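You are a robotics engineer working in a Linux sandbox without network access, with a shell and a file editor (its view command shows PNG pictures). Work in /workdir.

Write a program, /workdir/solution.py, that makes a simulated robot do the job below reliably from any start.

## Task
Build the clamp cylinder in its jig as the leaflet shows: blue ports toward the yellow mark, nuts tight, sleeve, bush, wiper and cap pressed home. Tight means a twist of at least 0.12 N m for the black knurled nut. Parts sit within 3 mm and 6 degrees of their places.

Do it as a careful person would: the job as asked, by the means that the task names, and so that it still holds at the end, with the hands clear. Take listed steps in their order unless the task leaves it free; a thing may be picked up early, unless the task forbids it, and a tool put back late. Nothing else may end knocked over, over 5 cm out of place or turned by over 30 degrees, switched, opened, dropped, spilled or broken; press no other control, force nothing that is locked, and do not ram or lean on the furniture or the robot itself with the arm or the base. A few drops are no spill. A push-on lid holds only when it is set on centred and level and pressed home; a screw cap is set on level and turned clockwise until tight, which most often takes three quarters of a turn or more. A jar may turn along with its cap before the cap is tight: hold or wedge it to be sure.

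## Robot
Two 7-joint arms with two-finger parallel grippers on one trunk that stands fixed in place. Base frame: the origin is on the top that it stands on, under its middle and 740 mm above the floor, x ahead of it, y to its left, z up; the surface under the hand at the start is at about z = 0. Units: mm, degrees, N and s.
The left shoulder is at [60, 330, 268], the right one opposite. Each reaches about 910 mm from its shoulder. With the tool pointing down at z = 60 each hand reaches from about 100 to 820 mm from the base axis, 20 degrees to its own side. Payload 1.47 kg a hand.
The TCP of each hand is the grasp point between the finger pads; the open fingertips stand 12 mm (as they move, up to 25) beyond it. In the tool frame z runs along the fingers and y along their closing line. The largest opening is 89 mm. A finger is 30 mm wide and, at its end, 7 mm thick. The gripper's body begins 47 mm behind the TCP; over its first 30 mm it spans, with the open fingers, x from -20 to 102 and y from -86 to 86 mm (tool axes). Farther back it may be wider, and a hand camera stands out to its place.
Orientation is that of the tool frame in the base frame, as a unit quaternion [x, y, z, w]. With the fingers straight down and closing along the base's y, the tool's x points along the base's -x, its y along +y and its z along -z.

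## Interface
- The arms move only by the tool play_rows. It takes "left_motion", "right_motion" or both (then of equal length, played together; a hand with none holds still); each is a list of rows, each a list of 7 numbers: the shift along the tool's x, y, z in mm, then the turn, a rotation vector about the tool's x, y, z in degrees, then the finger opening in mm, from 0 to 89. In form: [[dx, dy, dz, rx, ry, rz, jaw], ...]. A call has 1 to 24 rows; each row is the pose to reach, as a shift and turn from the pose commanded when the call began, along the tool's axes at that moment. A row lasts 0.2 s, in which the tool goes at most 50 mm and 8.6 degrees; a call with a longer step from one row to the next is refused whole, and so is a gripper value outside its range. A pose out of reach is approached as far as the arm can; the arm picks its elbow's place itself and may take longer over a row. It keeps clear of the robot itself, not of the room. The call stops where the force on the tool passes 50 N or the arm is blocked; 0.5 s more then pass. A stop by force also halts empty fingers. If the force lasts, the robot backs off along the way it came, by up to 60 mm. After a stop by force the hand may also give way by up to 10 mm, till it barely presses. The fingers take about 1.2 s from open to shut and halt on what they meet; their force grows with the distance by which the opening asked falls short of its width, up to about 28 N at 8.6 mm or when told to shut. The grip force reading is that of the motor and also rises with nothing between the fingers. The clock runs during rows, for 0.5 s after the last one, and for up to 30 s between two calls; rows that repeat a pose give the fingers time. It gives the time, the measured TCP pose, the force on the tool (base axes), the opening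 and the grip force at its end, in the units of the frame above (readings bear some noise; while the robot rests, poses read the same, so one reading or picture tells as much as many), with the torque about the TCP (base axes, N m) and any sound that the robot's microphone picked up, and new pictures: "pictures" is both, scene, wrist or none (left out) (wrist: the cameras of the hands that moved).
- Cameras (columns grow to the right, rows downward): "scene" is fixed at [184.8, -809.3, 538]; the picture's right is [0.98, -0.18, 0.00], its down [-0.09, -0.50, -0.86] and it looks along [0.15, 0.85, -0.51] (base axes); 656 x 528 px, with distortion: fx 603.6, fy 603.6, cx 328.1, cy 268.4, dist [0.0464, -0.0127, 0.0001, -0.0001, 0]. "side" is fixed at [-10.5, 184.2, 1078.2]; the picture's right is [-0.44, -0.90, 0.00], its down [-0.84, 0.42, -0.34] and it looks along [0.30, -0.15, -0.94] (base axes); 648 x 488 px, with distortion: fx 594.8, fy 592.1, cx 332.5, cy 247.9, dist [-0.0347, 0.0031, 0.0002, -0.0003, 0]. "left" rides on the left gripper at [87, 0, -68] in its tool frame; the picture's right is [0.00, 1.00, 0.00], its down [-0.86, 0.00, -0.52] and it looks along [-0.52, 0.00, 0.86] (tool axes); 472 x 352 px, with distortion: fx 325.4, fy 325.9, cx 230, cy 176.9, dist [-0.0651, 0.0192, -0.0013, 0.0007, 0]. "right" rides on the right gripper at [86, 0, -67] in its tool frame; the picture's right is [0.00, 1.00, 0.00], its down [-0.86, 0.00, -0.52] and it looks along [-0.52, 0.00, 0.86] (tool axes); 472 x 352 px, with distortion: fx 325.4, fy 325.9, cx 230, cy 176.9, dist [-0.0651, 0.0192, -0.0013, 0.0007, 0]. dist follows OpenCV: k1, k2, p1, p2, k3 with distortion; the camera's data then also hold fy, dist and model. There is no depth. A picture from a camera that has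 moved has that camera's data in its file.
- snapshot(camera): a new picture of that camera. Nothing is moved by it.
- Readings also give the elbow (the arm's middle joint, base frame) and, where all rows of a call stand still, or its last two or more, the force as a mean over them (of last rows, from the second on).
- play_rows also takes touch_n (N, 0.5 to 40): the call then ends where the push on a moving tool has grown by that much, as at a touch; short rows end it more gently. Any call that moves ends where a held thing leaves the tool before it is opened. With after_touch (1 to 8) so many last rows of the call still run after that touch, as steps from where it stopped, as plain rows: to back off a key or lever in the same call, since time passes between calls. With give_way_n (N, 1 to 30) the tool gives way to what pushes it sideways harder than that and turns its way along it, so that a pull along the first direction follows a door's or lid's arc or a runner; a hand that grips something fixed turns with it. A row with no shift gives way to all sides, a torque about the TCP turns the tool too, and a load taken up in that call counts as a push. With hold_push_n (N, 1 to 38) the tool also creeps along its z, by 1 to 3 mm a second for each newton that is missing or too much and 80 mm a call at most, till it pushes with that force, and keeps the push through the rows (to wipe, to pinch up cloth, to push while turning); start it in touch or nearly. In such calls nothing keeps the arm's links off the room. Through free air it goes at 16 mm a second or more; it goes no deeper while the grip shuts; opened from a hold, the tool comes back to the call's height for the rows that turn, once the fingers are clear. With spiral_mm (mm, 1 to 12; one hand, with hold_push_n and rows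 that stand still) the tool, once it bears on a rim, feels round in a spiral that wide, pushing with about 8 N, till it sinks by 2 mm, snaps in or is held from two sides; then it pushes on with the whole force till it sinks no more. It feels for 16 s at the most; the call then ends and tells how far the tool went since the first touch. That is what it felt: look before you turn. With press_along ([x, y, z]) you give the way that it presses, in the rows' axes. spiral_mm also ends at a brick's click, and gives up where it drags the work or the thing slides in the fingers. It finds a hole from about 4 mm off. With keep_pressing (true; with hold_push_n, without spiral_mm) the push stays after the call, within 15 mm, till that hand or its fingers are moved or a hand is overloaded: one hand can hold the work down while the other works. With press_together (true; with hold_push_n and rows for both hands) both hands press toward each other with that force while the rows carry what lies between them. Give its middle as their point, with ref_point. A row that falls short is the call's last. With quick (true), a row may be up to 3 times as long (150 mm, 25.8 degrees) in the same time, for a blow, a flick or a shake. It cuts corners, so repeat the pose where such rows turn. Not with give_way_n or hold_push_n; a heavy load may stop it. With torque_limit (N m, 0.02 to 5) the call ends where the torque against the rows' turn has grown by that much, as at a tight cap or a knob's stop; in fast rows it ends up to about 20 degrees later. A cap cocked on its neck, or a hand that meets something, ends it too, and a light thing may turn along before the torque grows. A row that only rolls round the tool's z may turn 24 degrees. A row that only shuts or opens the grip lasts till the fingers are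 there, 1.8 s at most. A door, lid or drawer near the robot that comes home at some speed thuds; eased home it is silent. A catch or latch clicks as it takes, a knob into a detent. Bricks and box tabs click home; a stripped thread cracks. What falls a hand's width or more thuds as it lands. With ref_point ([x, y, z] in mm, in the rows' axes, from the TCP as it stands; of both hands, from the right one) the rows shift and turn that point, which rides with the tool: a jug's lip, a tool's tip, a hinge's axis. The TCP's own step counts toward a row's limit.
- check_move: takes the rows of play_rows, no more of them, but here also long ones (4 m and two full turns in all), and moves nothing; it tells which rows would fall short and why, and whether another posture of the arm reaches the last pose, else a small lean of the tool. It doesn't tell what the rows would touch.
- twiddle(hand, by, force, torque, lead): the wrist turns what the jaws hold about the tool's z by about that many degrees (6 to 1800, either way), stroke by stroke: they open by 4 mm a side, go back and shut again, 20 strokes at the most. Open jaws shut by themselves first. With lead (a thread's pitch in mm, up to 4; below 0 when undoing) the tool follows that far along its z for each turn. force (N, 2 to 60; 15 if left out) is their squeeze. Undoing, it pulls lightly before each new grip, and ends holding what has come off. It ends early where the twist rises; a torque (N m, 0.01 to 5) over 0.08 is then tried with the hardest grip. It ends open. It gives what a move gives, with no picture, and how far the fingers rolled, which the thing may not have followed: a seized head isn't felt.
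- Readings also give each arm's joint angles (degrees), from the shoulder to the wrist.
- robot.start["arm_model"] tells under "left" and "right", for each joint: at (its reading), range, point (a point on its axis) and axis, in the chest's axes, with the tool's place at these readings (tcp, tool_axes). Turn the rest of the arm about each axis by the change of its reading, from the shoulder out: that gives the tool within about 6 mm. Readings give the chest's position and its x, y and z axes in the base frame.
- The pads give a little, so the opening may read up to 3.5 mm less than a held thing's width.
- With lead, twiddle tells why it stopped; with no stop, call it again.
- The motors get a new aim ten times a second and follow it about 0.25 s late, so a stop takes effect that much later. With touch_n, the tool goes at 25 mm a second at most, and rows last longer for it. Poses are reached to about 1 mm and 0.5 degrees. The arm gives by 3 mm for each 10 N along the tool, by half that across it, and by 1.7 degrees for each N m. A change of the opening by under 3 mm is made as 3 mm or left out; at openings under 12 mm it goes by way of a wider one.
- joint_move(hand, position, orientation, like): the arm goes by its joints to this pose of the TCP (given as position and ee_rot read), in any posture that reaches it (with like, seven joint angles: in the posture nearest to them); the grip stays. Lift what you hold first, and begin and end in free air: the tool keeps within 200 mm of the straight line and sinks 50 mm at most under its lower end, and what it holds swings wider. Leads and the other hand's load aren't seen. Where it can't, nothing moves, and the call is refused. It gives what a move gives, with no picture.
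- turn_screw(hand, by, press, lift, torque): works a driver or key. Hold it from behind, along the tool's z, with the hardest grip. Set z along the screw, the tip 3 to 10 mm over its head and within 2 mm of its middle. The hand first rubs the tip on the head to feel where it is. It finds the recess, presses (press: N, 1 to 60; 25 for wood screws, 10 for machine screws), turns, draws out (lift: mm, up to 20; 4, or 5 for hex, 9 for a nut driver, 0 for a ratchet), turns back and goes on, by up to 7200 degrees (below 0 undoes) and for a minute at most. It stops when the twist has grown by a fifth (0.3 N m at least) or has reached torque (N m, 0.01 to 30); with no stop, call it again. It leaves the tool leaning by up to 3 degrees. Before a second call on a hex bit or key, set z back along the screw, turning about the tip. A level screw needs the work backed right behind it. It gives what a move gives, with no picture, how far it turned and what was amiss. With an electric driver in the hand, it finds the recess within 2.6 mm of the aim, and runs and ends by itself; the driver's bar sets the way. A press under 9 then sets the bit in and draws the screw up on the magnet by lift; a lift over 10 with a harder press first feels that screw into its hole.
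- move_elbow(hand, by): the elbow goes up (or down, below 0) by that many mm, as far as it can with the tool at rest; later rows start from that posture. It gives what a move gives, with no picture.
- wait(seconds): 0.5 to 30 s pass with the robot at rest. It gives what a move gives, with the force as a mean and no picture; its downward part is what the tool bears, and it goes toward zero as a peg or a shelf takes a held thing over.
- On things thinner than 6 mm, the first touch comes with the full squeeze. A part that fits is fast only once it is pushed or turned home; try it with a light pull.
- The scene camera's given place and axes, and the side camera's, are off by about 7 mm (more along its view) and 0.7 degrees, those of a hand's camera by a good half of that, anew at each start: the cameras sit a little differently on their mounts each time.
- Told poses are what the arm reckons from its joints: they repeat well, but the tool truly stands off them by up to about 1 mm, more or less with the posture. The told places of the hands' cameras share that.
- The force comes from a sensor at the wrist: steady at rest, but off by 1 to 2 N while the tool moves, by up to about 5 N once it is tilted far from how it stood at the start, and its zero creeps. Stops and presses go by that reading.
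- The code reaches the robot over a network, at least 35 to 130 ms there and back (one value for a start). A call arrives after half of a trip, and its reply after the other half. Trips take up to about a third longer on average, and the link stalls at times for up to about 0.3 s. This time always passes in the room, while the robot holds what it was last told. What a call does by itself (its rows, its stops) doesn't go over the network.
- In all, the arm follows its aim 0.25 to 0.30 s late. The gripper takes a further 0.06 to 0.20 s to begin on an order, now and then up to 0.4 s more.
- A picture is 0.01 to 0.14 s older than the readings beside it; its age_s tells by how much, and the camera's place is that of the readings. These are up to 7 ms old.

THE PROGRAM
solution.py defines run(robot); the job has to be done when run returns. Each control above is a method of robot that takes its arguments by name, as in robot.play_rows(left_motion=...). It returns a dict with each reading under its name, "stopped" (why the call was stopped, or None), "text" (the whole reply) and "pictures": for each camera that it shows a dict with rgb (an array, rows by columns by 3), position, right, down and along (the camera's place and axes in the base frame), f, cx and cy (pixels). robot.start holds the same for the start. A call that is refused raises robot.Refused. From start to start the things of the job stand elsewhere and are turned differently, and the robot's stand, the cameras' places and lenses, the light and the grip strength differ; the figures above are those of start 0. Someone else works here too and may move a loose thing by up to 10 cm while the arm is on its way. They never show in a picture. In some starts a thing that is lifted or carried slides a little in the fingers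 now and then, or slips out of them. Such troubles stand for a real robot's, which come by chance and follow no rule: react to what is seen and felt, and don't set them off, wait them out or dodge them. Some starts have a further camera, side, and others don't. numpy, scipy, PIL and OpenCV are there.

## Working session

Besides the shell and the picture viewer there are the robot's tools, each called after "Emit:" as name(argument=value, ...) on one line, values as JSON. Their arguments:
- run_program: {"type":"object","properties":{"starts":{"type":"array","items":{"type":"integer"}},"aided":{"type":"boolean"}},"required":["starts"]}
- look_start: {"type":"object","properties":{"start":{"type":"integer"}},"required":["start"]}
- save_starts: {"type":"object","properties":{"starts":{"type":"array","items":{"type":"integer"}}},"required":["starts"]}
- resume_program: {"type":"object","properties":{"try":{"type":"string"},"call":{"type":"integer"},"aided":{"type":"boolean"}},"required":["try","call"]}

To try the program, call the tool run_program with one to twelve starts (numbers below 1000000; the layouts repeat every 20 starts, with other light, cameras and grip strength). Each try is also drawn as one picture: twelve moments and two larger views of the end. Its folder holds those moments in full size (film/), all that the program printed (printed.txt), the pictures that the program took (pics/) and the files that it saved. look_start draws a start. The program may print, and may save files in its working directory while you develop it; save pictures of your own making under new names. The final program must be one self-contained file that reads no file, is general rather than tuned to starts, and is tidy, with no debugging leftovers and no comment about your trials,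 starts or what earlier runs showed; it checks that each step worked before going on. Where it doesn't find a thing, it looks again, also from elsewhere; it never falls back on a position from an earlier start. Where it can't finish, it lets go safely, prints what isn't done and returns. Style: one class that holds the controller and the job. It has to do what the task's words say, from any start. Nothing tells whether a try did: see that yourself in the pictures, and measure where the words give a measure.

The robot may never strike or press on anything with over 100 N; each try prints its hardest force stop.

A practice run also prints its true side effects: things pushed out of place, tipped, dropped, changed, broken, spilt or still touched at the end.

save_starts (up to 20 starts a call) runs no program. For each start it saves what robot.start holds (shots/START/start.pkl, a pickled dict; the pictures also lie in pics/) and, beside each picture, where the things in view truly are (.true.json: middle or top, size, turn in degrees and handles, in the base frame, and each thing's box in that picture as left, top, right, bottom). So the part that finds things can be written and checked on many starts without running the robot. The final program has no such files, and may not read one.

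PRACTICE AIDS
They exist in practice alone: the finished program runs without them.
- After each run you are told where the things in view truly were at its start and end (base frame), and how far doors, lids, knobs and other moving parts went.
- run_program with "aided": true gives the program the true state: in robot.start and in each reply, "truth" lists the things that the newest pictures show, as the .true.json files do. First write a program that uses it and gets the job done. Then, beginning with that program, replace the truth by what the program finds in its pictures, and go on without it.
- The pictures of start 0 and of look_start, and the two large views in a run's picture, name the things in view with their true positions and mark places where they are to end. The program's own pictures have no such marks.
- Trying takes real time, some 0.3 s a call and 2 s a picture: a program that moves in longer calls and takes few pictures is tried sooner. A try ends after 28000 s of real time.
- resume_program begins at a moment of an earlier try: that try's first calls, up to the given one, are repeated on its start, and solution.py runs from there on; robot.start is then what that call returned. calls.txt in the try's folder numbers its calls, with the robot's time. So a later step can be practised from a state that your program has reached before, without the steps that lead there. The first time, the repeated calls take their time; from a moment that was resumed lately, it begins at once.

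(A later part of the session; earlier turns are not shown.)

```bash
cd /workdir; cat src/60_class.py
```

```text
class Unfinished(Exception):
    """A step that could not be done."""


class Lost(Exception):
    """The part has left the fingers."""


class CylinderBuilder:
    """The controller of both arms, and the job."""

    def __init__(self, robot):
        self.robot = robot
        self.state = dict(robot.start)
        self.arms = {hand: self.arm_model(hand) for hand in HANDS}
        self.aim = {hand: self.pose(hand) for hand in HANDS}
        self.jaw = dict.fromkeys(HANDS, OPEN)
        self.parked = set()
        self.refused = {hand: np.zeros((0, 7)) for hand in HANDS}  # postures that an arm did not get to
        self.mount = {hand: np.zeros(6) for hand in HANDS}
        self.balance = {}
        self.jig = None
        self.jig_by = {}  # the jig's middle as each hand's camera sees it
        self.views = []  # the latest pictures of the bench
        self.furniture = Record(floors=[], solids=[], spots=[], leaflets=[])
        self.bare = np.zeros((0, 3))  # points at which the bench was seen to be bare
        self.loose, self.built, self.held = [], [], None
        self.unseen = None  # a part that did not show in the cylinder and is being looked for
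        self.snaps, self.done, self.doubts = 0, 0, []

    def arm_model(self, hand):
        model = self.robot.start["arm_model"][hand]
        return Record(at=np.array(model["at"]), range=np.array(model["range"]),
                      point=np.array(model["point"]), axis=np.array([unit(a) for a in model["axis"]]),
                      tcp=np.array(model["tcp"]), tool=np.array(model["tool_axes"]).T,
                      chest=np.array(self.robot.start["chest position"]))

    # ------------------------------------------------------------ readings

    def call(self, control, **arguments):
        reply = getattr(self.robot, control)(**arguments)
        self.state.update(reply)
        self.snaps += "snap" in str(reply.get("heard", ""))
        held = self.held
        if held and ("left the tool" in str(reply["stopped"]) or self.opening(held.hand) < held.width - 4):
            self.aim[held.hand] = self.pose(held.hand)
            raise Lost
        return reply

    def pose(self, hand):
        return (np.array(self.state[f"{hand}_position"], float),
                Rotation.from_quat(self.state[f"{hand}_ee_rot"]).as_matrix())

    def force(self, hand):
        return np.array(self.state[f"{hand}_force"], float)

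    def opening(self, hand):
        return self.state[f"{hand}_grip_width"]

    # ------------------------------------------------------------ motion

    def play(self, hand, poses, **options):
        """Takes the tool through the poses; tells whether it got to the last one."""
        for first in range(0, len(poses), 24):
            batch = poses[first:first + 24]
            origin, axes = self.aim[hand]
            rows = [[*(axes.T @ (p - origin)).tolist(),
                     *Rotation.from_matrix(axes.T @ r).as_rotvec(degrees=True).tolist(), self.jaw[hand]]
                    for p, r in batch]
            reply = self.call("play_rows", **{f"{hand}_motion": rows}, **options)
            position, reached = self.pose(hand)
            miss = Rotation.from_matrix(reached.T @ batch[-1][1]).magnitude()
            slack = 6 + np.linalg.norm(self.force(hand))
            if reply["stopped"] or np.linalg.norm(position - batch[-1][0]) > slack or miss > 0.07:
                self.aim[hand] = (position, batch[-1][1] if miss < 0.015 else reached)
                return False
            self.aim[hand] = batch[-1]
        return True

    def move(self, hand, position=None, axes=None, step=40.0, **options):
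        """A straight move, `step` mm to the row."""
        start, start_axes = self.aim[hand]
        shift = np.zeros(3) if position is None else np.asarray(position, float) - start
        turn = np.zeros(3) if axes is None else Rotation.from_matrix(start_axes.T @ axes).as_rotvec()
        count = max(1, math.ceil(np.linalg.norm(shift) / step), math.ceil(np.linalg.norm(turn) / 0.14))
        shares = np.arange(1, count + 1) / count
        return self.play(hand, [(start + s * shift, start_axes @ Rotation.from_rotvec(s * turn).as_matrix())
                                for s in shares], **options)

    def shift(self, hand, by, **options):
        return self.move(hand, self.aim[hand][0] + by, **options)

    def feel(self, hand, position, limit=4.0, step=4.0):
        """A slow move that ends at a touch; tells whether the way was free."""
        rest = self.force(hand)
        for _ in range(6):
            if self.move(hand, position, step=step, touch_n=limit):
                return np.linalg.norm(self.force(hand) - rest) < limit + 1
            if not self.state["stopped"]:
                break
            self.shift(hand, min(1.0, np.linalg.norm(position - self.aim[hand][0]))
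                       * unit(position - self.aim[hand][0]))
            if np.linalg.norm(self.force(hand) - rest) > min(0.5 * limit, 2.0):
                break
        return False

    def grip(self, hand, opening):
        self.jaw[hand] = float(np.clip(opening, 0, OPEN))
        self.move(hand)

    def posture(self, hand):
        return np.array(self.state[f"{hand}_joint angles"], float)

    def carried(self, hand):
        """Points on the hand and on what it holds, in the tool frame."""
        points = gripper_points(self.jaw[hand])
        if self.held and self.held.hand == hand:
            kind = PARTS[self.held.name]
            hull = cylinder(1.4 * kind.radius, -kind.height / 2, kind.height / 2, 12)
            points = np.vstack([points, hull @ self.held.axes.T + self.held.position])
        return points

    def high_over(self, hand, position, axes, posture):
        """A place over the given one from which the arm can swing across everything, and its posture."""
        tallest = max([130] + [solid[7] for part in self.loose + self.built for solid in solids_of(part)])
        height = max(position[2], tallest + 55 - (self.carried(hand) @ axes[2]).min())
        inward = heading(bearing(self.arms[hand].point[0] - position))
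        tops = np.array([at_height(position, height) + pull * inward for pull in (0, 30, 60, 100, 150, -60)])
        angles, costs, _ = postures_for(self.arms[hand], tops, np.array([axes] * len(tops)), [posture] * len(tops))
        first = np.argmax(np.isfinite(costs))
        return tops[first], angles[first]

    def rise(self, hand):
        position, axes = self.aim[hand]
        top, _ = self.high_over(hand, position, axes, self.posture(hand))
        if apart(top, position) > 1:
            self.move(hand, at_height(position, min(top[2], position[2] + 80)))
        if top[2] > position[2] + 1:
            self.move(hand, top)

    def joint_move(self, hand, position, axes, posture):
        try:
            self.call("joint_move", hand=hand, position=np.asarray(position, float).tolist(),
                      orientation=Rotation.from_matrix(axes).as_quat().tolist(), like=posture.tolist())
        except self.robot.Refused:
            return False
        arrived = np.linalg.norm(self.pose(hand)[0] - position) < 5
        self.aim[hand] = (np.asarray(position, float), axes) if arrived else self.pose(hand)
        return arrived

    def swing(self, hand, position, axes, posture, detours=2):
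        """A move by the joints high over the bench, by a detour where the direct way is not open."""
        arm = self.arms[hand]
        path = np.linspace(self.posture(hand), posture, 17)
        _, _, places, frames = forward_kinematics(arm, path)
        gaps = clearance(self.carried(hand), places, frames, self.obstacles(), 30)
        if gaps.min() >= min(gaps[0], gaps[-1], 25) - 2 and self.joint_move(hand, position, axes, posture):
            return True
        if detours == 0:
            return False
        out = places[8] - at_height(arm.point[0], places[8, 2])
        via = at_height(arm.point[0], max(places[8, 2], 360)) + unit(out) * np.clip(np.linalg.norm(out), 300, 440)
        angles, costs, _ = inverse_kinematics(arm, via[None], frames[8:9], path[8:9])
        via, angles = (via, angles[0]) if np.isfinite(costs[0]) else (places[8], path[8])
        return (self.swing(hand, via, frames[8], angles, detours - 1)
                and self.swing(hand, position, axes, posture, detours - 1))

    def come_down(self, hand, position, axes, posture):
        """Brings the tool to a pose from above; tells whether it got there."""
        other = HANDS[1 - HANDS.index(hand)]
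        if other not in self.parked:
            self.park(other)
        self.parked.discard(hand)
        self.rise(hand)
        top, high_posture = self.high_over(hand, position, axes, posture)
        if self.swing(hand, top, axes, high_posture) and (np.linalg.norm(top - position) < 1
                                                          or self.move(hand, position)):
            return True
        self.refused[hand] = np.vstack([self.refused[hand], posture])
        return False

    def doubt(self, hand, posture):
        """An extra cost for a posture like those that the arm did not get to."""
        return 4 * ramp(np.abs(self.refused[hand] - posture).max(1), 60, 15).sum()

    def go_over(self, options, height):
        """Brings a hand to `height(option)` over the best option that it gets to; gives that one, or None."""
        options = list(options)
        for _ in range(min(len(options), 6)):
            option = min(options, key=lambda option: option.cost + self.doubt(option.hand, option.posture))
            options.remove(option)
            if self.come_down(option.hand, option.position + UP * height(option), option.axes, option.posture):
                return option
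        return None

    def park(self, hand):
        """Takes a hand out of the way, high up at its own side."""
        self.rise(hand)
        arm = self.arms[hand]
        side = np.sign(arm.point[0, 1])
        for azimuth in (50, 30, 70, 10):
            position = at_height(arm.point[0], 330) + 320 * heading(side * azimuth)
            axes = tool_axes(side * (azimuth + 60))
            if self.swing(hand, position, axes, inverse_kinematics(arm, position[None], axes[None])[0][0]):
                break
        self.parked.add(hand)

    # ------------------------------------------------------------ looking

    def view_of(self, picture, camera):
        """A picture, colour-balanced and with its camera's true place."""
        view = make_view(picture, camera)
        colour = bench_colour(view)
        if colour is not None:
            tint = self.balance.get(camera, WOOD / colour)
            self.balance[camera] = (tint * WOOD.sum() / (tint @ colour)).astype(np.float32)
        view.image *= self.balance.get(camera, 1.0)
        if camera in HANDS:
            view.tool, view.opening = self.pose(camera), self.opening(camera)
            view.told_origin = view.tool[0] + view.tool[1] @ CAMERA_PLACE
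            remount(view, self.mount[camera])
        view.blocked = finger_mask(view)
        return view

    def look(self, camera):
        return self.view_of(self.robot.snapshot(camera=camera)["pictures"][camera], camera)

    def look_at(self, point, distance, hands=HANDS, leans=(31, 15, 0, -15), yaws=None):
        """A picture of the point from about that far, by whichever hand and turn suits best."""
        options = []
        for hand in hands:
            turns = [(yaw, lean) for yaw in (range(0, 360, 15) if yaws is None else yaws) for lean in leans]
            frames = np.array([tool_axes(*turn) for turn in turns])
            positions = point - frames @ (CAMERA_PLACE + distance * CAMERA_AIM)
            angles, costs, _ = postures_for(self.arms[hand], positions, frames)
            costs += np.abs(angles - self.posture(hand)).max(1) / 300 + 0.3 * (hand in self.parked)
            costs[clearance(gripper_points(OPEN), positions, frames, self.obstacles(), 30) < 25] = np.inf
            costs += [abs(lean - leans[0]) / 40 for _, lean in turns]
            options += [Record(hand=hand, cost=cost, position=position, axes=axes, posture=posture)
                        for cost, position, axes, posture in zip(costs, positions, frames, angles) if np.isfinite(cost)]
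        option = self.go_over(options, lambda _: 0)
        if option is None:
            return None
        if self.jaw[option.hand] < OPEN:
            self.grip(option.hand, OPEN)
        return self.look(option.hand)

    def find_jig(self):
        """The jig's rough place, from the pictures of the start or else by searching the bench."""
        sightings = [spot_jig(self.view_of(picture, camera))
                     for camera, picture in self.robot.start["pictures"].items()]
        places = [(380, 100), (380, -150), (380, 350), (600, 0), (380, -400), (200, 0)]
        while True:
            score, middle, yaw = max(sightings, key=lambda s: s[0])
            if score > 0.6:
                view = self.look_at(at_height(middle, JIG_TOP), 380)
                score, middle, yaw = spot_jig(view) if view else (0, None, None)
                if score > 0.7:
                    self.jig = Record(middle=middle, yaw=yaw)
                    return view
            if not places:
                raise Unfinished("the jig was not found")
            view = self.look_at(at_height(places.pop(0), 0), 430)
            sightings = [spot_jig(view) if view else (0, None, None)]

    def on_jig(self, x, y, z=0.0):
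        """A point given in the jig's own axes; the yellow mark lies toward its -x."""
        return self.jig.middle + turn_z(self.jig.yaw) @ [x, y, z]

    def survey(self):
        """Pictures of the whole bench round the jig, and closer ones of the jig by each hand."""
        views = [self.find_jig()]
        spots = [self.on_jig(x, y) for x in (-140, 110) for y in (-340, -115, 115, 340)]
        for hand in sorted(HANDS, key=lambda h: h in self.parked):
            shoulder, other = (self.arms[h].point[0] for h in (hand, HANDS[1 - HANDS.index(hand)]))
            base_yaw = bearing(self.jig.middle - shoulder) + np.sign(shoulder[1]) * 95
            for turn, lean, distance in ((-45, 0, 290), (0, 31, 280), (45, 10, 290)):
                views.append(self.look_at(self.on_jig(-10, 0, JIG_TOP), distance, [hand], (lean, lean - 10),
                                          base_yaw + turn + np.array([0, 10, -10])))
            own = [spot for spot in spots if apart(spot, shoulder) <= apart(spot, other)]
            for spot in sorted(own, key=lambda s: abs(s[1] - self.jig.middle[1])):
                views.append(self.look_at(spot, 420, [hand]) or self.look_at(spot, 520))
        views = [view for view in views if view]
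        found = [calibrate([view for view in views if view.camera == hand], self.jig) for hand in HANDS]
        self.mount = {hand: mount for hand, (mount, _, _) in zip(HANDS, found)}
        self.jig_by = {hand: middle for hand, (_, middle, _) in zip(HANDS, found)}
        self.jig = Record(middle=(found[0][1] + found[1][1]) / 2, yaw=(found[0][2] + found[1][2]) / 2)
        return views
```

```bash
cd /workdir; grep -n "nut" runs/056_start58/log.txt | grep -v "^.*measure True\|look [0-9]" | head -80 | cut -c1-200; ls runs/056_start58 runs/056_start58/film
```

```text
5:    look_closer(nut@[797.9  78.    7.1] z[-0.99, 0.13, 0.01]) t42
12:  move_aside(nut@[608.1  60.5  17.2] z[0.23, 0.97, 0.02]) t61
13:    choose_grasp(nut@[608.1  60.5  17.2] z[0.23, 0.97, 0.02], fn) t61
15:    pick(nut@[608.1  60.5  17.2] z[0.23, 0.97, 0.02], grasp(left yaw167 lean0 aside0 d5.2 o26 c2.5)) t61
285:install(nut) t588
286:CP nut call 377 t 587.5
287:  fetch(nut) t588
288:    orient(nut@[555.2 144.6   7.4] z[-0.73, 0.68, -0.02]) t588
290:    choose_grasp(nut@[555.2 144.6   7.4] z[-0.73, 0.68, -0.02], fn) t588
292:    pick(nut@[555.2 144.6   7.4] z[-0.73, 0.68, -0.02], grasp(left yaw137 lean0 aside6 d5.4 o28 c1.1)) t588
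300:  insert(nut) t602
301:    SLIDE nut w 14.7 14.7 [0. 0. 0.] [0. 0. 0.]
303:  insert -> nut@[527.3  28.2 122. ] z[0.0, 0.0, 1.0] cpu0.2
304:  sits(nut, nut@[527.3  28.2 122. ] z[0.0, 0.0, 1.0]) t616
306:    SIGHT nut v 58 m0.87 t0 [0.5 0.1 5.6] true [ 0.7 -0.2  6. ] 0 -> (0, 0)
308:  run_down(nut@[527.3  28.2 122. ] z[0.0, 0.0, 1.0]) t622
309:    over_nut(nut@[527.3  28.2 122. ] z[0.0, 0.0, 1.0], 128.00) t622
313:    over_nut -> left cpu0.1
314:install(nut) t703
315:CP nut call 430 t 703.4
316:  fetch(nut) t703
317:    orient(nut@[410.1 160.1   7.8] z[0.5, 0.87, 0.0]) t703
319:    choose_grasp(nut@[410.1 160.1   7.8] z[0.5, 0.87, 0.0], fn) t703
321:    pick(nut@[410.1 160.1   7.8] z[0.5, 0.87, 0.0], grasp(right yaw240 lean0 aside-6 d5.8 o28 c0.6)) t703
329:  insert(nut) t727
330:    SLIDE nut w 14.7 14.7 [0. 0. 0.] [0. 0. 0.]
332:  insert -> nut@[527.2  72.2 122. ] z[0.0, 0.0, 1.0] cpu0.2
333:  sits(nut, nut@[527.2  72.2 122. ] z[0.0, 0.0, 1.0]) t741
335:    SIGHT nut v 61 m0.65 t0 [ 0.2 -1.5  4.6] true [ 0.8 -0.2  6. ] 0 -> (0, 0)
337:  run_down(nut@[527.2  72.2 122. ] z[0.0, 0.0, 1.0]) t748
338:    over_nut(nut@[527.2  72.2 122. ] z[0.0, 0.0, 1.0], 128.00) t748
342:    over_nut -> right cpu0.1
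343:install(nut) t832
344:CP nut call 483 t 832.4
345:  fetch(nut) t832
346:    orient(nut@[ 691.1 -141.2    7.3] z[-0.81, 0.59, 0.01]) t832
348:    choose_grasp(nut@[ 691.1 -141.2    7.3] z[-0.81, 0.59, 0.01], fn) t832
350:    pick(nut@[ 691.1 -141.2    7.3] z[-0.81, 0.59, 0.01], grasp(right yaw324 lean0 aside-6 d5.3 o28 c0.9)) t832
358:  insert(nut) t849
359:    SLIDE nut w 16.1 16.1 [0. 0. 0.] [0. 0. 0.]
365:  fetch(nut) t875
366:    orient(nut@[ 454.9 -109.7    7.8] z[-0.87, -0.5, 0.0]) t875
368:    choose_grasp(nut@[ 454.9 -109.7    7.8] z[-0.87, -0.5, 0.0], fn) t875
370:    pick(nut@[ 454.9 -109.7    7.8] z[-0.87, -0.5, 0.0], grasp(right yaw-150 lean0 aside6 d5.8 o28 c0.6)) t875
378:  insert(nut) t888
379:    SLIDE nut w 14.7 14.7 [0. 0. 0.] [0. 0. 0.]
386:  fetch(nut) t918
387:    orient(nut@[ 455.  -109.7    7.8] z[0.87, 0.5, 0.0]) t918
389:    choose_grasp(nut@[ 455.  -109.7    7.8] z[0.87, 0.5, 0.0], fn) t918
391:    pick(nut@[ 455.  -109.7    7.8] z[0.87, 0.5, 0.0], grasp(right yaw210 lean0 aside-6 d5.8 o28 c0.6)) t918
399:  insert(nut) t931
400:    SLIDE nut w 14.7 14.7 [0. 0. 0.] [0. 0. 0.]
406:  fetch(nut) t959
407:    orient(nut@[ 455.2 -110.     7.8] z[-0.87, -0.5, 0.0]) t959
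409:    choose_grasp(nut@[ 455.2 -110.     7.8] z[-0.87, -0.5, 0.0], fn) t959
411:    pick(nut@[ 455.2 -110.     7.8] z[-0.87, -0.5, 0.0], grasp(right yaw-150 lean0 aside6 d5.8 o28 c0.6)) t959
419:  insert(nut) t972
420:    SLIDE nut w 14.7 14.7 [0. 0. 0.] [0. 0. 0.]
427:  fetch(nut) t1002
428:    orient(nut@[ 454.8 -110.     7.8] z[0.87, 0.5, 0.0]) t1002
430:    choose_grasp(nut@[ 454.8 -110.     7.8] z[0.87, 0.5, 0.0], fn) t1002
432:    pick(nut@[ 454.8 -110.     7.8] z[0.87, 0.5, 0.0], grasp(right yaw210 lean0 aside-6 d5.8 o28 c0.6)) t1002
440:  insert(nut) t1014
441:    SLIDE nut w 14.7 14.7 [0. 0. 0.] [0. 0. 0.]
447:  fetch(nut) t1043
448:    orient(nut@[ 454.9 -110.     7.8] z[-0.86, -0.5, 0.0]) t1043
450:    choose_grasp(nut@[ 454.9 -110.     7.8] z[-0.86, -0.5, 0.0], fn) t1043
452:    pick(nut@[ 454.9 -110.     7.8] z[-0.86, -0.5, 0.0], grasp(right yaw-150 lean0 aside6 d5.8 o28 c0.6)) t1043
460:  insert(nut) t1056
461:    SLIDE nut w 14.7 14.7 [0. 0. 0.] [0. 0. 0.]
468:  fetch(nut) t1089
469:    orient(nut@[ 455.  -110.     7.8] z[0.86, 0.5, 0.0]) t1089
471:    choose_grasp(nut@[ 455.  -110.     7.8] z[0.86, 0.5, 0.0], fn) t1089
473:    pick(nut@[ 455.  -110.     7.8] z[0.86, 0.5, 0.0], grasp(right yaw210 lean0 aside-6 d5.8 o28 c0.6)) t1089
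481:  insert(nut) t1102
482:    SLIDE nut w 14.7 14.7 [0. 0. 0.] [0. 0. 0.]
488:  fetch(nut) t1131
489:    orient(nut@[ 454.9 -110.     7.8] z[-0.87, -0.5, 0.0]) t1131
491:    choose_grasp(nut@[ 454.9 -110.     7.8] z[-0.87, -0.5, 0.0], fn) t1131
493:    pick(nut@[ 454.9 -110.     7.8] z[-0.87, -0.5, 0.0], grasp(right yaw-150 lean0 aside6 d5.8 o28 c0.6)) t1131
runs/056_start58:
calls.txt
cp_129.pkl
cp_158.pkl
cp_206.pkl
cp_232.pkl
cp_260.pkl
cp_298.pkl
cp_324.pkl
cp_349.pkl
cp_377.pkl
cp_39.pkl
cp_430.pkl
cp_483.pkl
cp_59.pkl
cp_87.pkl
film
film.png
log.txt
pics
printed.txt
solution.py
v
views.pkl

runs/056_start58/film:
00_0s.png
01_60s.png
02_106s.png
03_168s.png
04_240s.png
05_374s.png
06_514s.png
07_746s.png
08_874s.png
09_1076s.png
10_1257s.png
11_1438s.png
```

```bash
cd /workdir; sed -n '285,470p' runs/056_start58/log.txt | cut -c1-220
```

```text
install(nut) t588
CP nut call 377 t 587.5
  fetch(nut) t588
    orient(nut@[555.2 144.6   7.4] z[-0.73, 0.68, -0.02]) t588
    orient -> True cpu0.0
    choose_grasp(nut@[555.2 144.6   7.4] z[-0.73, 0.68, -0.02], fn) t588
    choose_grasp -> grasp(left yaw137 lean0 aside6 d5.4 o28 c1.1) cpu0.8
    pick(nut@[555.2 144.6   7.4] z[-0.73, 0.68, -0.02], grasp(left yaw137 lean0 aside6 d5.4 o28 c1.1)) t588
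      look 56 left rod cov[-0.3, -0.2, 99.0]t0
      measure True nut@[556.8 144.9   7.6] z[-0.72, 0.69, 0.01] m0.76 n46 err [-0.2 -0.1  0.6]
      look 57 left rod cov[-0.3, -0.2, 99.0]t0
      measure True nut@[557.2 144.9   7.7] z[-0.73, 0.68, -0.0] m0.75 n59 err [ 0.2 -0.1  0.7]
          feel->True to [552.8 149.   27.6] t 598.8 [553.3 148.7  27.8] e [ 0.5 -0.3  0.2] F [0.4, 0.0, 0.9] T [0.01, 0.04, 0.0] w 28.4 
    pick -> True cpu0.1
  fetch -> True cpu1.0
  insert(nut) t602
    SLIDE nut w 14.7 14.7 [0. 0. 0.] [0. 0. 0.]
          feel->False to [514.   14.3 129.8] t 612.8 [514.   14.1 133.2] e [ 0.  -0.1  1. ] F [-0.3, 5.3, 4.1] T [-0.1, 0.19, -0.48] w 14.7 
  insert -> nut@[527.3  28.2 122. ] z[0.0, 0.0, 1.0] cpu0.2
  sits(nut, nut@[527.3  28.2 122. ] z[0.0, 0.0, 1.0]) t616
        look 58 left nut[-21.3, -22.2, 128.0]t0
    SIGHT nut v 58 m0.87 t0 [0.5 0.1 5.6] true [ 0.7 -0.2  6. ] 0 -> (0, 0)
  sits -> True cpu0.1
  run_down(nut@[527.3  28.2 122. ] z[0.0, 0.0, 1.0]) t622
    over_nut(nut@[527.3  28.2 122. ] z[0.0, 0.0, 1.0], 128.00) t622
      station([[[527.3  28.2 149. ],arr,22,0],[[527.3  28.2 149. ],arr,22,0]]) t622
      station -> {position=[527.9  28.4 149. ] opening=22 cost=0.07 hand=left} cpu0.1
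          feel->True to [527.9  28.4 149. ] t 633.3 [528.1  28.4 149.4] e [0.2 0.  0.4] F [0.5, 0.8, 0.9] T [-0.13, 0.04, 0.0] w 21.6 
    over_nut -> left cpu0.1
install(nut) t703
CP nut call 430 t 703.4
  fetch(nut) t703
    orient(nut@[410.1 160.1   7.8] z[0.5, 0.87, 0.0]) t703
    orient -> True cpu0.0
    choose_grasp(nut@[410.1 160.1   7.8] z[0.5, 0.87, 0.0], fn) t703
    choose_grasp -> grasp(right yaw240 lean0 aside-6 d5.8 o28 c0.6) cpu1.8
    pick(nut@[410.1 160.1   7.8] z[0.5, 0.87, 0.0], grasp(right yaw240 lean0 aside-6 d5.8 o28 c0.6)) t703
      look 59 right nut[-21.3, -22.2, 122.0]t0
      measure True nut@[407.9 161.6   7.5] z[0.5, 0.87, 0.0] m0.90 n45 err [-0.1  0.6  0.5]
      look 60 right nut[-21.3, -22.2, 122.0]t0
      measure True nut@[407.9 161.7   7.5] z[0.5, 0.87, 0.01] m0.92 n58 err [-0.1  0.7  0.5]
          feel->True to [410.9 166.9  27. ] t 724.1 [410.7 167.4  27.1] e [-0.2  0.5  0.1] F [-0.2, 0.2, 0.2] T [-0.06, -0.02, 0.0] w 28.4 
    pick -> True cpu0.2
  fetch -> True cpu2.0
  insert(nut) t727
    SLIDE nut w 14.7 14.7 [0. 0. 0.] [0. 0. 0.]
          feel->False to [509.7  81.7 130.4] t 738.2 [509.1  82.6 134.2] e [-0.2  0.2  1. ] F [-3.1, 2.3, 2.2] T [-0.13, -0.05, 0.15] w 14.7 
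  insert -> nut@[527.2  72.2 122. ] z[0.0, 0.0, 1.0] cpu0.2
  sits(nut, nut@[527.2  72.2 122. ] z[0.0, 0.0, 1.0]) t741
        look 61 right nut[-21.3, 21.8, 128.0]t0 nut[-21.3, -22.2, 122.0]t0
    SIGHT nut v 61 m0.65 t0 [ 0.2 -1.5  4.6] true [ 0.8 -0.2  6. ] 0 -> (0, 0)
  sits -> True cpu0.1
  run_down(nut@[527.2  72.2 122. ] z[0.0, 0.0, 1.0]) t748
    over_nut(nut@[527.2  72.2 122. ] z[0.0, 0.0, 1.0], 128.00) t748
      station([[[527.2  72.2 149. ],arr,22,0],[[527.2  72.2 149. ],arr,22,0]]) t748
      station -> {position=[526.7  71.9 149. ] opening=22 cost=0.09 hand=right} cpu0.1
          feel->True to [526.7  71.9 149. ] t 756.4 [526.5  72.3 149.5] e [-0.2  0.4  0.5] F [-0.3, 0.1, 0.3] T [-0.03, -0.03, 0.0] w 22.4 
    over_nut -> right cpu0.1
install(nut) t832
CP nut call 483 t 832.4
  fetch(nut) t832
    orient(nut@[ 691.1 -141.2    7.3] z[-0.81, 0.59, 0.01]) t832
    orient -> True cpu0.0
    choose_grasp(nut@[ 691.1 -141.2    7.3] z[-0.81, 0.59, 0.01], fn) t832
    choose_grasp -> grasp(right yaw324 lean0 aside-6 d5.3 o28 c0.9) cpu0.9
    pick(nut@[ 691.1 -141.2    7.3] z[-0.81, 0.59, 0.01], grasp(right yaw324 lean0 aside-6 d5.3 o28 c0.9)) t832
      look 62 right nut[-21.3, 21.8, 122.0]t0 nut[-21.3, -22.2, 122.0]t0
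      measure True nut@[ 690.3 -140.9    7.5] z[-0.81, 0.59, 0.0] m0.90 n45 err [99. 99. 99.]
      look 63 right nut[-21.3, 21.8, 122.0]t0 nut[-21.3, -22.2, 122.0]t0
      measure True nut@[ 690.2 -140.4    7.5] z[-0.8, 0.6, 0.0] m0.79 n58 err [99. 99. 99.]
          feel->True to [ 685.3 -136.8   27.5] t 845.9 [ 685.7 -136.9   28. ] e [ 0.4 -0.1  0.5] F [-0.2, -0.3, -0.3] T [0.02, -0.04, -0.01] w 27.9 
    pick -> True cpu0.1
  fetch -> True cpu1.0
  insert(nut) t849
    SLIDE nut w 16.1 16.1 [0. 0. 0.] [0. 0. 0.]
          feel->False to [576.1   8.2 129.6] t 857.6 [576.8   7.9 140.8] e [0.1 0.1 1. ] F [-1.6, -2.2, 1.0] T [0.13, 0.07, -0.16] w 16.1 
          feel->True to [576.5   6.9 129.6] t 860.6 [576.6   6.9 130. ] e [ 0.1 -0.   0.4] F [-0.7, -1.2, -1.1] T [0.09, 0.02, -0.13] w 16.1 
        feel->True to [576.5   6.9 147.6] t 861.9 [576.    7.1 148.3] e [-0.5  0.2  0.7] F [-0.8, -0.7, -1.4] T [0.15, 0.04, -0.14] w 16.1 
    put_aside() t862
          feel->False to [ 459.9 -107.2   26.9] t 872.7 [ 459.8 -107.    28.6] e [-0.   0.1  1. ] F [-0.9, -0.5, 2.3] T [0.0, -0.01, -0.01] w 16.1 
  fetch(nut) t875
    orient(nut@[ 454.9 -109.7    7.8] z[-0.87, -0.5, 0.0]) t875
    orient -> True cpu0.0
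    choose_grasp(nut@[ 454.9 -109.7    7.8] z[-0.87, -0.5, 0.0], fn) t875
    choose_grasp -> grasp(right yaw-150 lean0 aside6 d5.8 o28 c0.6) cpu0.8
    pick(nut@[ 454.9 -109.7    7.8] z[-0.87, -0.5, 0.0], grasp(right yaw-150 lean0 aside6 d5.8 o28 c0.6)) t875
      look 64 right nut[-21.3, 21.8, 122.0]t0 nut[-21.3, -22.2, 122.0]t0
      measure True nut@[ 456.5 -112.2    7.5] z[-0.86, -0.5, 0.0] m0.90 n47 err [99. 99. 99.]
      look 65 right nut[-21.3, 21.8, 122.0]t0 nut[-21.3, -22.2, 122.0]t0
      measure True nut@[ 456.4 -112.1    7.6] z[-0.87, -0.5, -0.0] m0.91 n61 err [99. 99. 99.]
          feel->True to [ 451.2 -115.2   27. ] t 885.1 [ 451.1 -115.2   26.6] e [-0.1 -0.  -0.4] F [-0.5, -0.1, -0.2] T [0.0, -0.09, -0.01] w 27.9 
    pick -> True cpu0.1
  fetch -> True cpu0.9
  insert(nut) t888
    SLIDE nut w 14.7 14.7 [0. 0. 0.] [0. 0. 0.]
          feel->False to [570.8   8.8 129.7] t 898.0 [570.8   8.3 138.7] e [-0.   0.1  1.1] F [-1.3, -1.7, 0.8] T [0.16, 0.0, -0.1] w 14.7 
          feel->False to [570.8  10.1 129.7] t 901.5 [571.1  10.7 140.1] e [0.  0.2 0.9] F [-1.5, -1.4, 1.1] T [0.22, 0.0, -0.16] w 14.7 
          feel->True to [570.8   7.5 129.7] t 904.5 [570.5   7.5 130.9] e [-0.3  0.   1.2] F [-0.8, -1.3, 1.6] T [0.09, 0.08, -0.1] w 14.7 
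        feel->True to [570.8   7.5 147.7] t 905.8 [570.7   8.2 147.6] e [-0.1  0.7 -0.1] F [-1.3, -0.9, -1.6] T [0.17, -0.01, -0.18] w 14.7 
    put_aside() t906
          feel->False to [ 450.  -112.9   25.6] t 915.2 [ 450.  -112.6   27. ] e [-0.1  0.3  0.9] F [0.3, -0.6, 2.0] T [-0.05, -0.12, -0.02] w 14.7 
  fetch(nut) t918
    orient(nut@[ 455.  -109.7    7.8] z[0.87, 0.5, 0.0]) t918
    orient -> True cpu0.0
    choose_grasp(nut@[ 455.  -109.7    7.8] z[0.87, 0.5, 0.0], fn) t918
    choose_grasp -> grasp(right yaw210 lean0 aside-6 d5.8 o28 c0.6) cpu0.7
    pick(nut@[ 455.  -109.7    7.8] z[0.87, 0.5, 0.0], grasp(right yaw210 lean0 aside-6 d5.8 o28 c0.6)) t918
      look 66 right nut[-21.3, 21.8, 122.0]t0 nut[-21.3, -22.2, 122.0]t0
      measure True nut@[ 454.7 -109.2    7.6] z[0.87, 0.5, 0.0] m0.90 n45 err [99. 99. 99.]
      look 67 right nut[-21.3, 21.8, 122.0]t0 nut[-21.3, -22.2, 122.0]t0
      measure True nut@[ 454.6 -109.3    7.5] z[0.86, 0.5, 0.0] m0.92 n59 err [99. 99. 99.]
          feel->True to [ 459.8 -106.3   27. ] t 928.0 [ 459.9 -106.    26.7] e [ 0.1  0.3 -0.3] F [-0.3, -0.1, -0.5] T [0.0, -0.06, -0.02] w 27.9 
    pick -> True cpu0.1
  fetch -> True cpu0.8
  insert(nut) t931
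    SLIDE nut w 14.7 14.7 [0. 0. 0.] [0. 0. 0.]
          feel->False to [575.7   9.7 130.1] t 941.4 [575.7   9.5 140.9] e [-0.   0.1  1.1] F [-1.3, -1.9, 1.3] T [0.1, 0.03, -0.18] w 14.7 
          feel->True to [576.1   8.5 130.1] t 944.3 [575.9   8.9 130.4] e [-0.2  0.4  0.3] F [-1.2, -0.7, -1.4] T [0.14, 0.04, -0.17] w 14.7 
        feel->True to [576.1   8.5 148.1] t 945.6 [575.8   8.7 147.9] e [-0.3  0.2 -0.2] F [-1.0, -0.6, -1.6] T [0.14, 0.05, -0.14] w 14.7 
    put_aside() t946
          feel->False to [ 460.3 -106.9   25.3] t 955.7 [ 460.5 -106.9   26.5] e [0.2 0.1 1. ] F [-1.0, -0.2, 2.3] T [-0.04, -0.07, 0.0] w 14.7 
  fetch(nut) t959
    orient(nut@[ 455.2 -110.     7.8] z[-0.87, -0.5, 0.0]) t959
    orient -> True cpu0.0
    choose_grasp(nut@[ 455.2 -110.     7.8] z[-0.87, -0.5, 0.0], fn) t959
    choose_grasp -> grasp(right yaw-150 lean0 aside6 d5.8 o28 c0.6) cpu0.7
    pick(nut@[ 455.2 -110.     7.8] z[-0.87, -0.5, 0.0], grasp(right yaw-150 lean0 aside6 d5.8 o28 c0.6)) t959
      look 68 right nut[-21.3, 21.8, 122.0]t0 nut[-21.3, -22.2, 122.0]t0
      measure True nut@[ 455.  -109.7    7.5] z[-0.87, -0.49, 0.0] m0.90 n47 err [99. 99. 99.]
      look 69 right nut[-21.3, 21.8, 122.0]t0 nut[-21.3, -22.2, 122.0]t0
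      measure True nut@[ 455.3 -109.5    7.6] z[-0.87, -0.5, -0.0] m0.93 n62 err [99. 99. 99.]
          feel->True to [ 450.1 -112.6   27.1] t 968.5 [ 450.1 -113.    27.2] e [ 0.  -0.4  0.1] F [-0.1, -0.2, -0.1] T [0.0, -0.02, -0.01] w 27.9 
    pick -> True cpu0.1
  fetch -> True cpu0.9
  insert(nut) t972
    SLIDE nut w 14.7 14.7 [0. 0. 0.] [0. 0. 0.]
          feel->False to [570.8   8.5 130.2] t 981.3 [570.8   8.2 138.8] e [-0.4  0.   1.1] F [0.2, -1.7, 0.2] T [0.2, -0.01, -0.09] w 14.7 
          feel->False to [570.8   9.8 130.2] t 984.9 [570.2  10.8 140.3] e [-0.1  0.2  1. ] F [-1.0, -1.2, 1.3] T [0.16, 0.0, -0.07] w 14.7 
          feel->True to [570.8   7.2 130.2] t 987.8 [570.9   7.1 130.9] e [ 0.1 -0.1  0.7] F [-1.1, -1.3, 1.6] T [0.12, 0.02, -0.07] w 14.7 
        feel->True to [570.8   7.2 148.2] t 989.1 [571.3   7.  148.2] e [ 0.5 -0.2  0. ] F [-0.9, -0.6, -1.7] T [0.18, -0.02, -0.12] w 14.7 
    put_aside() t989
          feel->False to [ 449.6 -113.1   25.8] t 998.4 [ 449.5 -113.1   26.9] e [-0.1 -0.   1. ] F [-0.8, -0.6, 2.2] T [-0.01, 0.03, 0.0] w 14.7 
  fetch(nut) t1002
    orient(nut@[ 454.8 -110.     7.8] z[0.87, 0.5, 0.0]) t1002
    orient -> True cpu0.0
    choose_grasp(nut@[ 454.8 -110.     7.8] z[0.87, 0.5, 0.0], fn) t1002
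    choose_grasp -> grasp(right yaw210 lean0 aside-6 d5.8 o28 c0.6) cpu0.8
    pick(nut@[ 454.8 -110.     7.8] z[0.87, 0.5, 0.0], grasp(right yaw210 lean0 aside-6 d5.8 o28 c0.6)) t1002
      look 70 right nut[-21.3, 21.8, 122.0]t0 nut[-21.3, -22.2, 122.0]t0
      measure True nut@[ 454.9 -109.8    7.6] z[0.87, 0.5, -0.0] m0.90 n45 err [99. 99. 99.]
      look 71 right nut[-21.3, 21.8, 122.0]t0 nut[-21.3, -22.2, 122.0]t0
      measure True nut@[ 455.1 -109.8    7.5] z[0.86, 0.5, 0.0] m0.92 n59 err [99. 99. 99.]
          feel->True to [ 460.3 -106.7   27. ] t 1011.1 [ 460.2 -107.    26.8] e [-0.1 -0.3 -0.2] F [0.3, -0.3, -0.3] T [0.03, 0.05, -0.01] w 27.9 
    pick -> True cpu0.1
  fetch -> True cpu0.9
  insert(nut) t1014
    SLIDE nut w 14.7 14.7 [0. 0. 0.] [0. 0. 0.]
          feel->False to [575.8   9.6 129.8] t 1024.2 [575.8   9.3 141.4] e [-0.5  0.3  1. ] F [-0.2, -2.3, 1.5] T [0.11, 0.02, -0.13] w 14.7 
          feel->True to [576.1   8.3 129.8] t 1028.8 [575.9   8.5 129.6] e [-0.2  0.2 -0.2] F [-0.5, -1.1, -1.1] T [0.1, 0.02, -0.13] w 14.7 
        feel->True to [576.1   8.3 147.8] t 1030.1 [575.    8.2 148.4] e [-1.1 -0.1  0.6] F [-0.9, -0.8, -1.1] T [0.08, 0.03, -0.14] w 14.7 
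    put_aside() t1030
          feel->False to [ 460.1 -107.1   25.5] t 1040.1 [ 459.9 -107.1   26.8] e [-0.1 -0.   1. ] F [-0.6, -0.3, 2.3] T [-0.07, 0.04, -0.01] w 14.7 
  fetch(nut) t1043
    orient(nut@[ 454.9 -110.     7.8] z[-0.86, -0.5, 0.0]) t1043
    orient -> True cpu0.0
    choose_grasp(nut@[ 454.9 -110.     7.8] z[-0.86, -0.5, 0.0], fn) t1043
    choose_grasp -> grasp(right yaw-150 lean0 aside6 d5.8 o28 c0.6) cpu0.8
    pick(nut@[ 454.9 -110.     7.8] z[-0.86, -0.5, 0.0], grasp(right yaw-150 lean0 aside6 d5.8 o28 c0.6)) t1043
      look 72 right nut[-21.3, 21.8, 122.0]t0 nut[-21.3, -22.2, 122.0]t0
      measure True nut@[ 454.5 -109.8    7.5] z[-0.87, -0.5, 0.0] m0.90 n47 err [99. 99. 99.]
      look 73 right nut[-21.3, 21.8, 122.0]t0 nut[-21.3, -22.2, 122.0]t0
      measure True nut@[ 454.4 -109.9    7.6] z[-0.86, -0.5, -0.01] m0.91 n61 err [99. 99. 99.]
          feel->True to [ 449.2 -112.9   27.1] t 1052.6 [ 449.1 -112.7   26.8] e [-0.1  0.2 -0.3] F [0.0, 0.2, -0.3] T [-0.05, -0.01, -0.01] w 27.9 
    pick -> True cpu0.1
  fetch -> True cpu0.9
  insert(nut) t1056
    SLIDE nut w 14.7 14.7 [0. 0. 0.] [0. 0. 0.]
          feel->False to [570.8   8.9 129.9] t 1066.4 [571.1   8.5 139.1] e [0.  0.  1.1] F [-0.7, -1.4, 1.1] T [0.09, 0.0, -0.04] w 14.7 
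          feel->False to [570.8  10.2 129.9] t 1071.8 [570.7  10.3 139.9] e [0.1 0.1 1. ] F [-0.7, -1.2, 1.6] T [0.15, 0.0, -0.04] w 14.7 
          feel->True to [570.8   7.6 129.9] t 1074.7 [571.    7.7 130.7] e [0.2 0.1 0.8] F [-1.3, -0.7, 1.8] T [0.02, 0.04, -0.08] w 14.7 
        feel->True to [570.8   7.6 147.9] t 1076.2 [571.    7.9 147.9] e [ 0.2  0.3 -0. ] F [-0.7, -0.4, -1.4] T [0.13, -0.01, -0.1] w 14.7 
    put_aside() t1076
          feel->False to [ 449.9 -113.    25.5] t 1086.5 [ 449.9 -112.9   27. ] e [-0.2 -0.   0.9] F [0.9, 0.5, 1.9] T [-0.07, -0.03, 0.0] w 14.7 
  fetch(nut) t1089
    orient(nut@[ 455.  -110.     7.8] z[0.86, 0.5, 0.0]) t1089
    orient -> True cpu0.0
```

```bash
cd /workdir; for r in runs/056_start* runs/053_start* runs/049_start*; do echo "== $r"; awk '/^install\(nut\)/{n++; printf("\n nut%d:",n)} /^install\(bush/{exit} n>0 && /measure True nut/{u=($0 ~ /err \[99/)?"U":"l"} n>0 && /insert\(nut\)/{printf(" [%s",u)} n>0 && /put_aside\(\)/{printf(" aside")} n>0 && /insert -> nut/{printf(" ok]")}' $r/log.txt; echo; done
```

```text
== runs/056_start44

 nut1: [l ok]
 nut2: [U ok]
 nut3: [l aside [l ok]
 nut4: [l ok]
== runs/056_start48

 nut1: [l aside [l ok]
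 nut2: [l ok]
 nut3: [l aside [l ok]
 nut4: [l aside [l ok]
== runs/056_start49

 nut1: [l ok]
 nut2: [l aside [l ok]
 nut3: [l aside [l ok]
 nut4: [U aside [U ok]
== runs/056_start52

 nut1: [l aside [l ok]
 nut2: [l aside [l aside [l aside [l ok]
 nut3: [U aside [U ok]
 nut4: [l aside [l ok]
== runs/056_start54

 nut1: [l aside [l [l aside [l ok]
 nut2: [l aside [l ok]
 nut3: [l aside [l ok]
 nut4: aside [U ok]
== runs/056_start58

 nut1: [l ok]
 nut2: [l ok]
 nut3: [U aside [U aside [U aside [U aside [U aside [U aside [U aside [U aside [U aside [U aside [U aside [U aside [U aside [U aside
== runs/056_start59

 nut1: [l ok]
 nut2: [U aside [U ok]
 nut3: [l ok]
 nut4: [l aside [l ok]
== runs/053_start40

 nut1: [l aside [l ok]
 nut2: [l aside [l ok]
 nut3: [l aside [U ok]
 nut4: aside [l aside [l ok]
== runs/053_start41

 nut1: [l aside [l ok]
 nut2: [l aside [l ok]
 nut3: [l aside [l ok]
 nut4: [l ok]
== runs/053_start43

 nut1: [l aside [l ok]
 nut2: [l ok]
 nut3: [l aside [l ok]
 nut4: aside [U aside [U ok]
== runs/053_start44

== runs/053_start46

 nut1: [l ok]
 nut2: [l ok]
 nut3: [l ok]
 nut4: [U ok]
== runs/053_start47

 nut1: [l ok]
 nut2: [l ok]
 nut3: [l aside [l ok]
 nut4: [U aside [U ok]
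== runs/049_start0

== runs/049_start13

 nut1: [l ok]
 nut2: [U aside [U ok]
 nut3: [l aside [l ok]
 nut4: [l ok]
== runs/049_start2

 nut1: [l ok]
 nut2: [l ok]
 nut3: [l aside [l ok]
 nut4: [U ok]
== runs/049_start5

 nut1: [l ok]
 nut2: [l aside [l ok]
 nut3: aside [l ok]
 nut4: aside [l aside [l ok]
```

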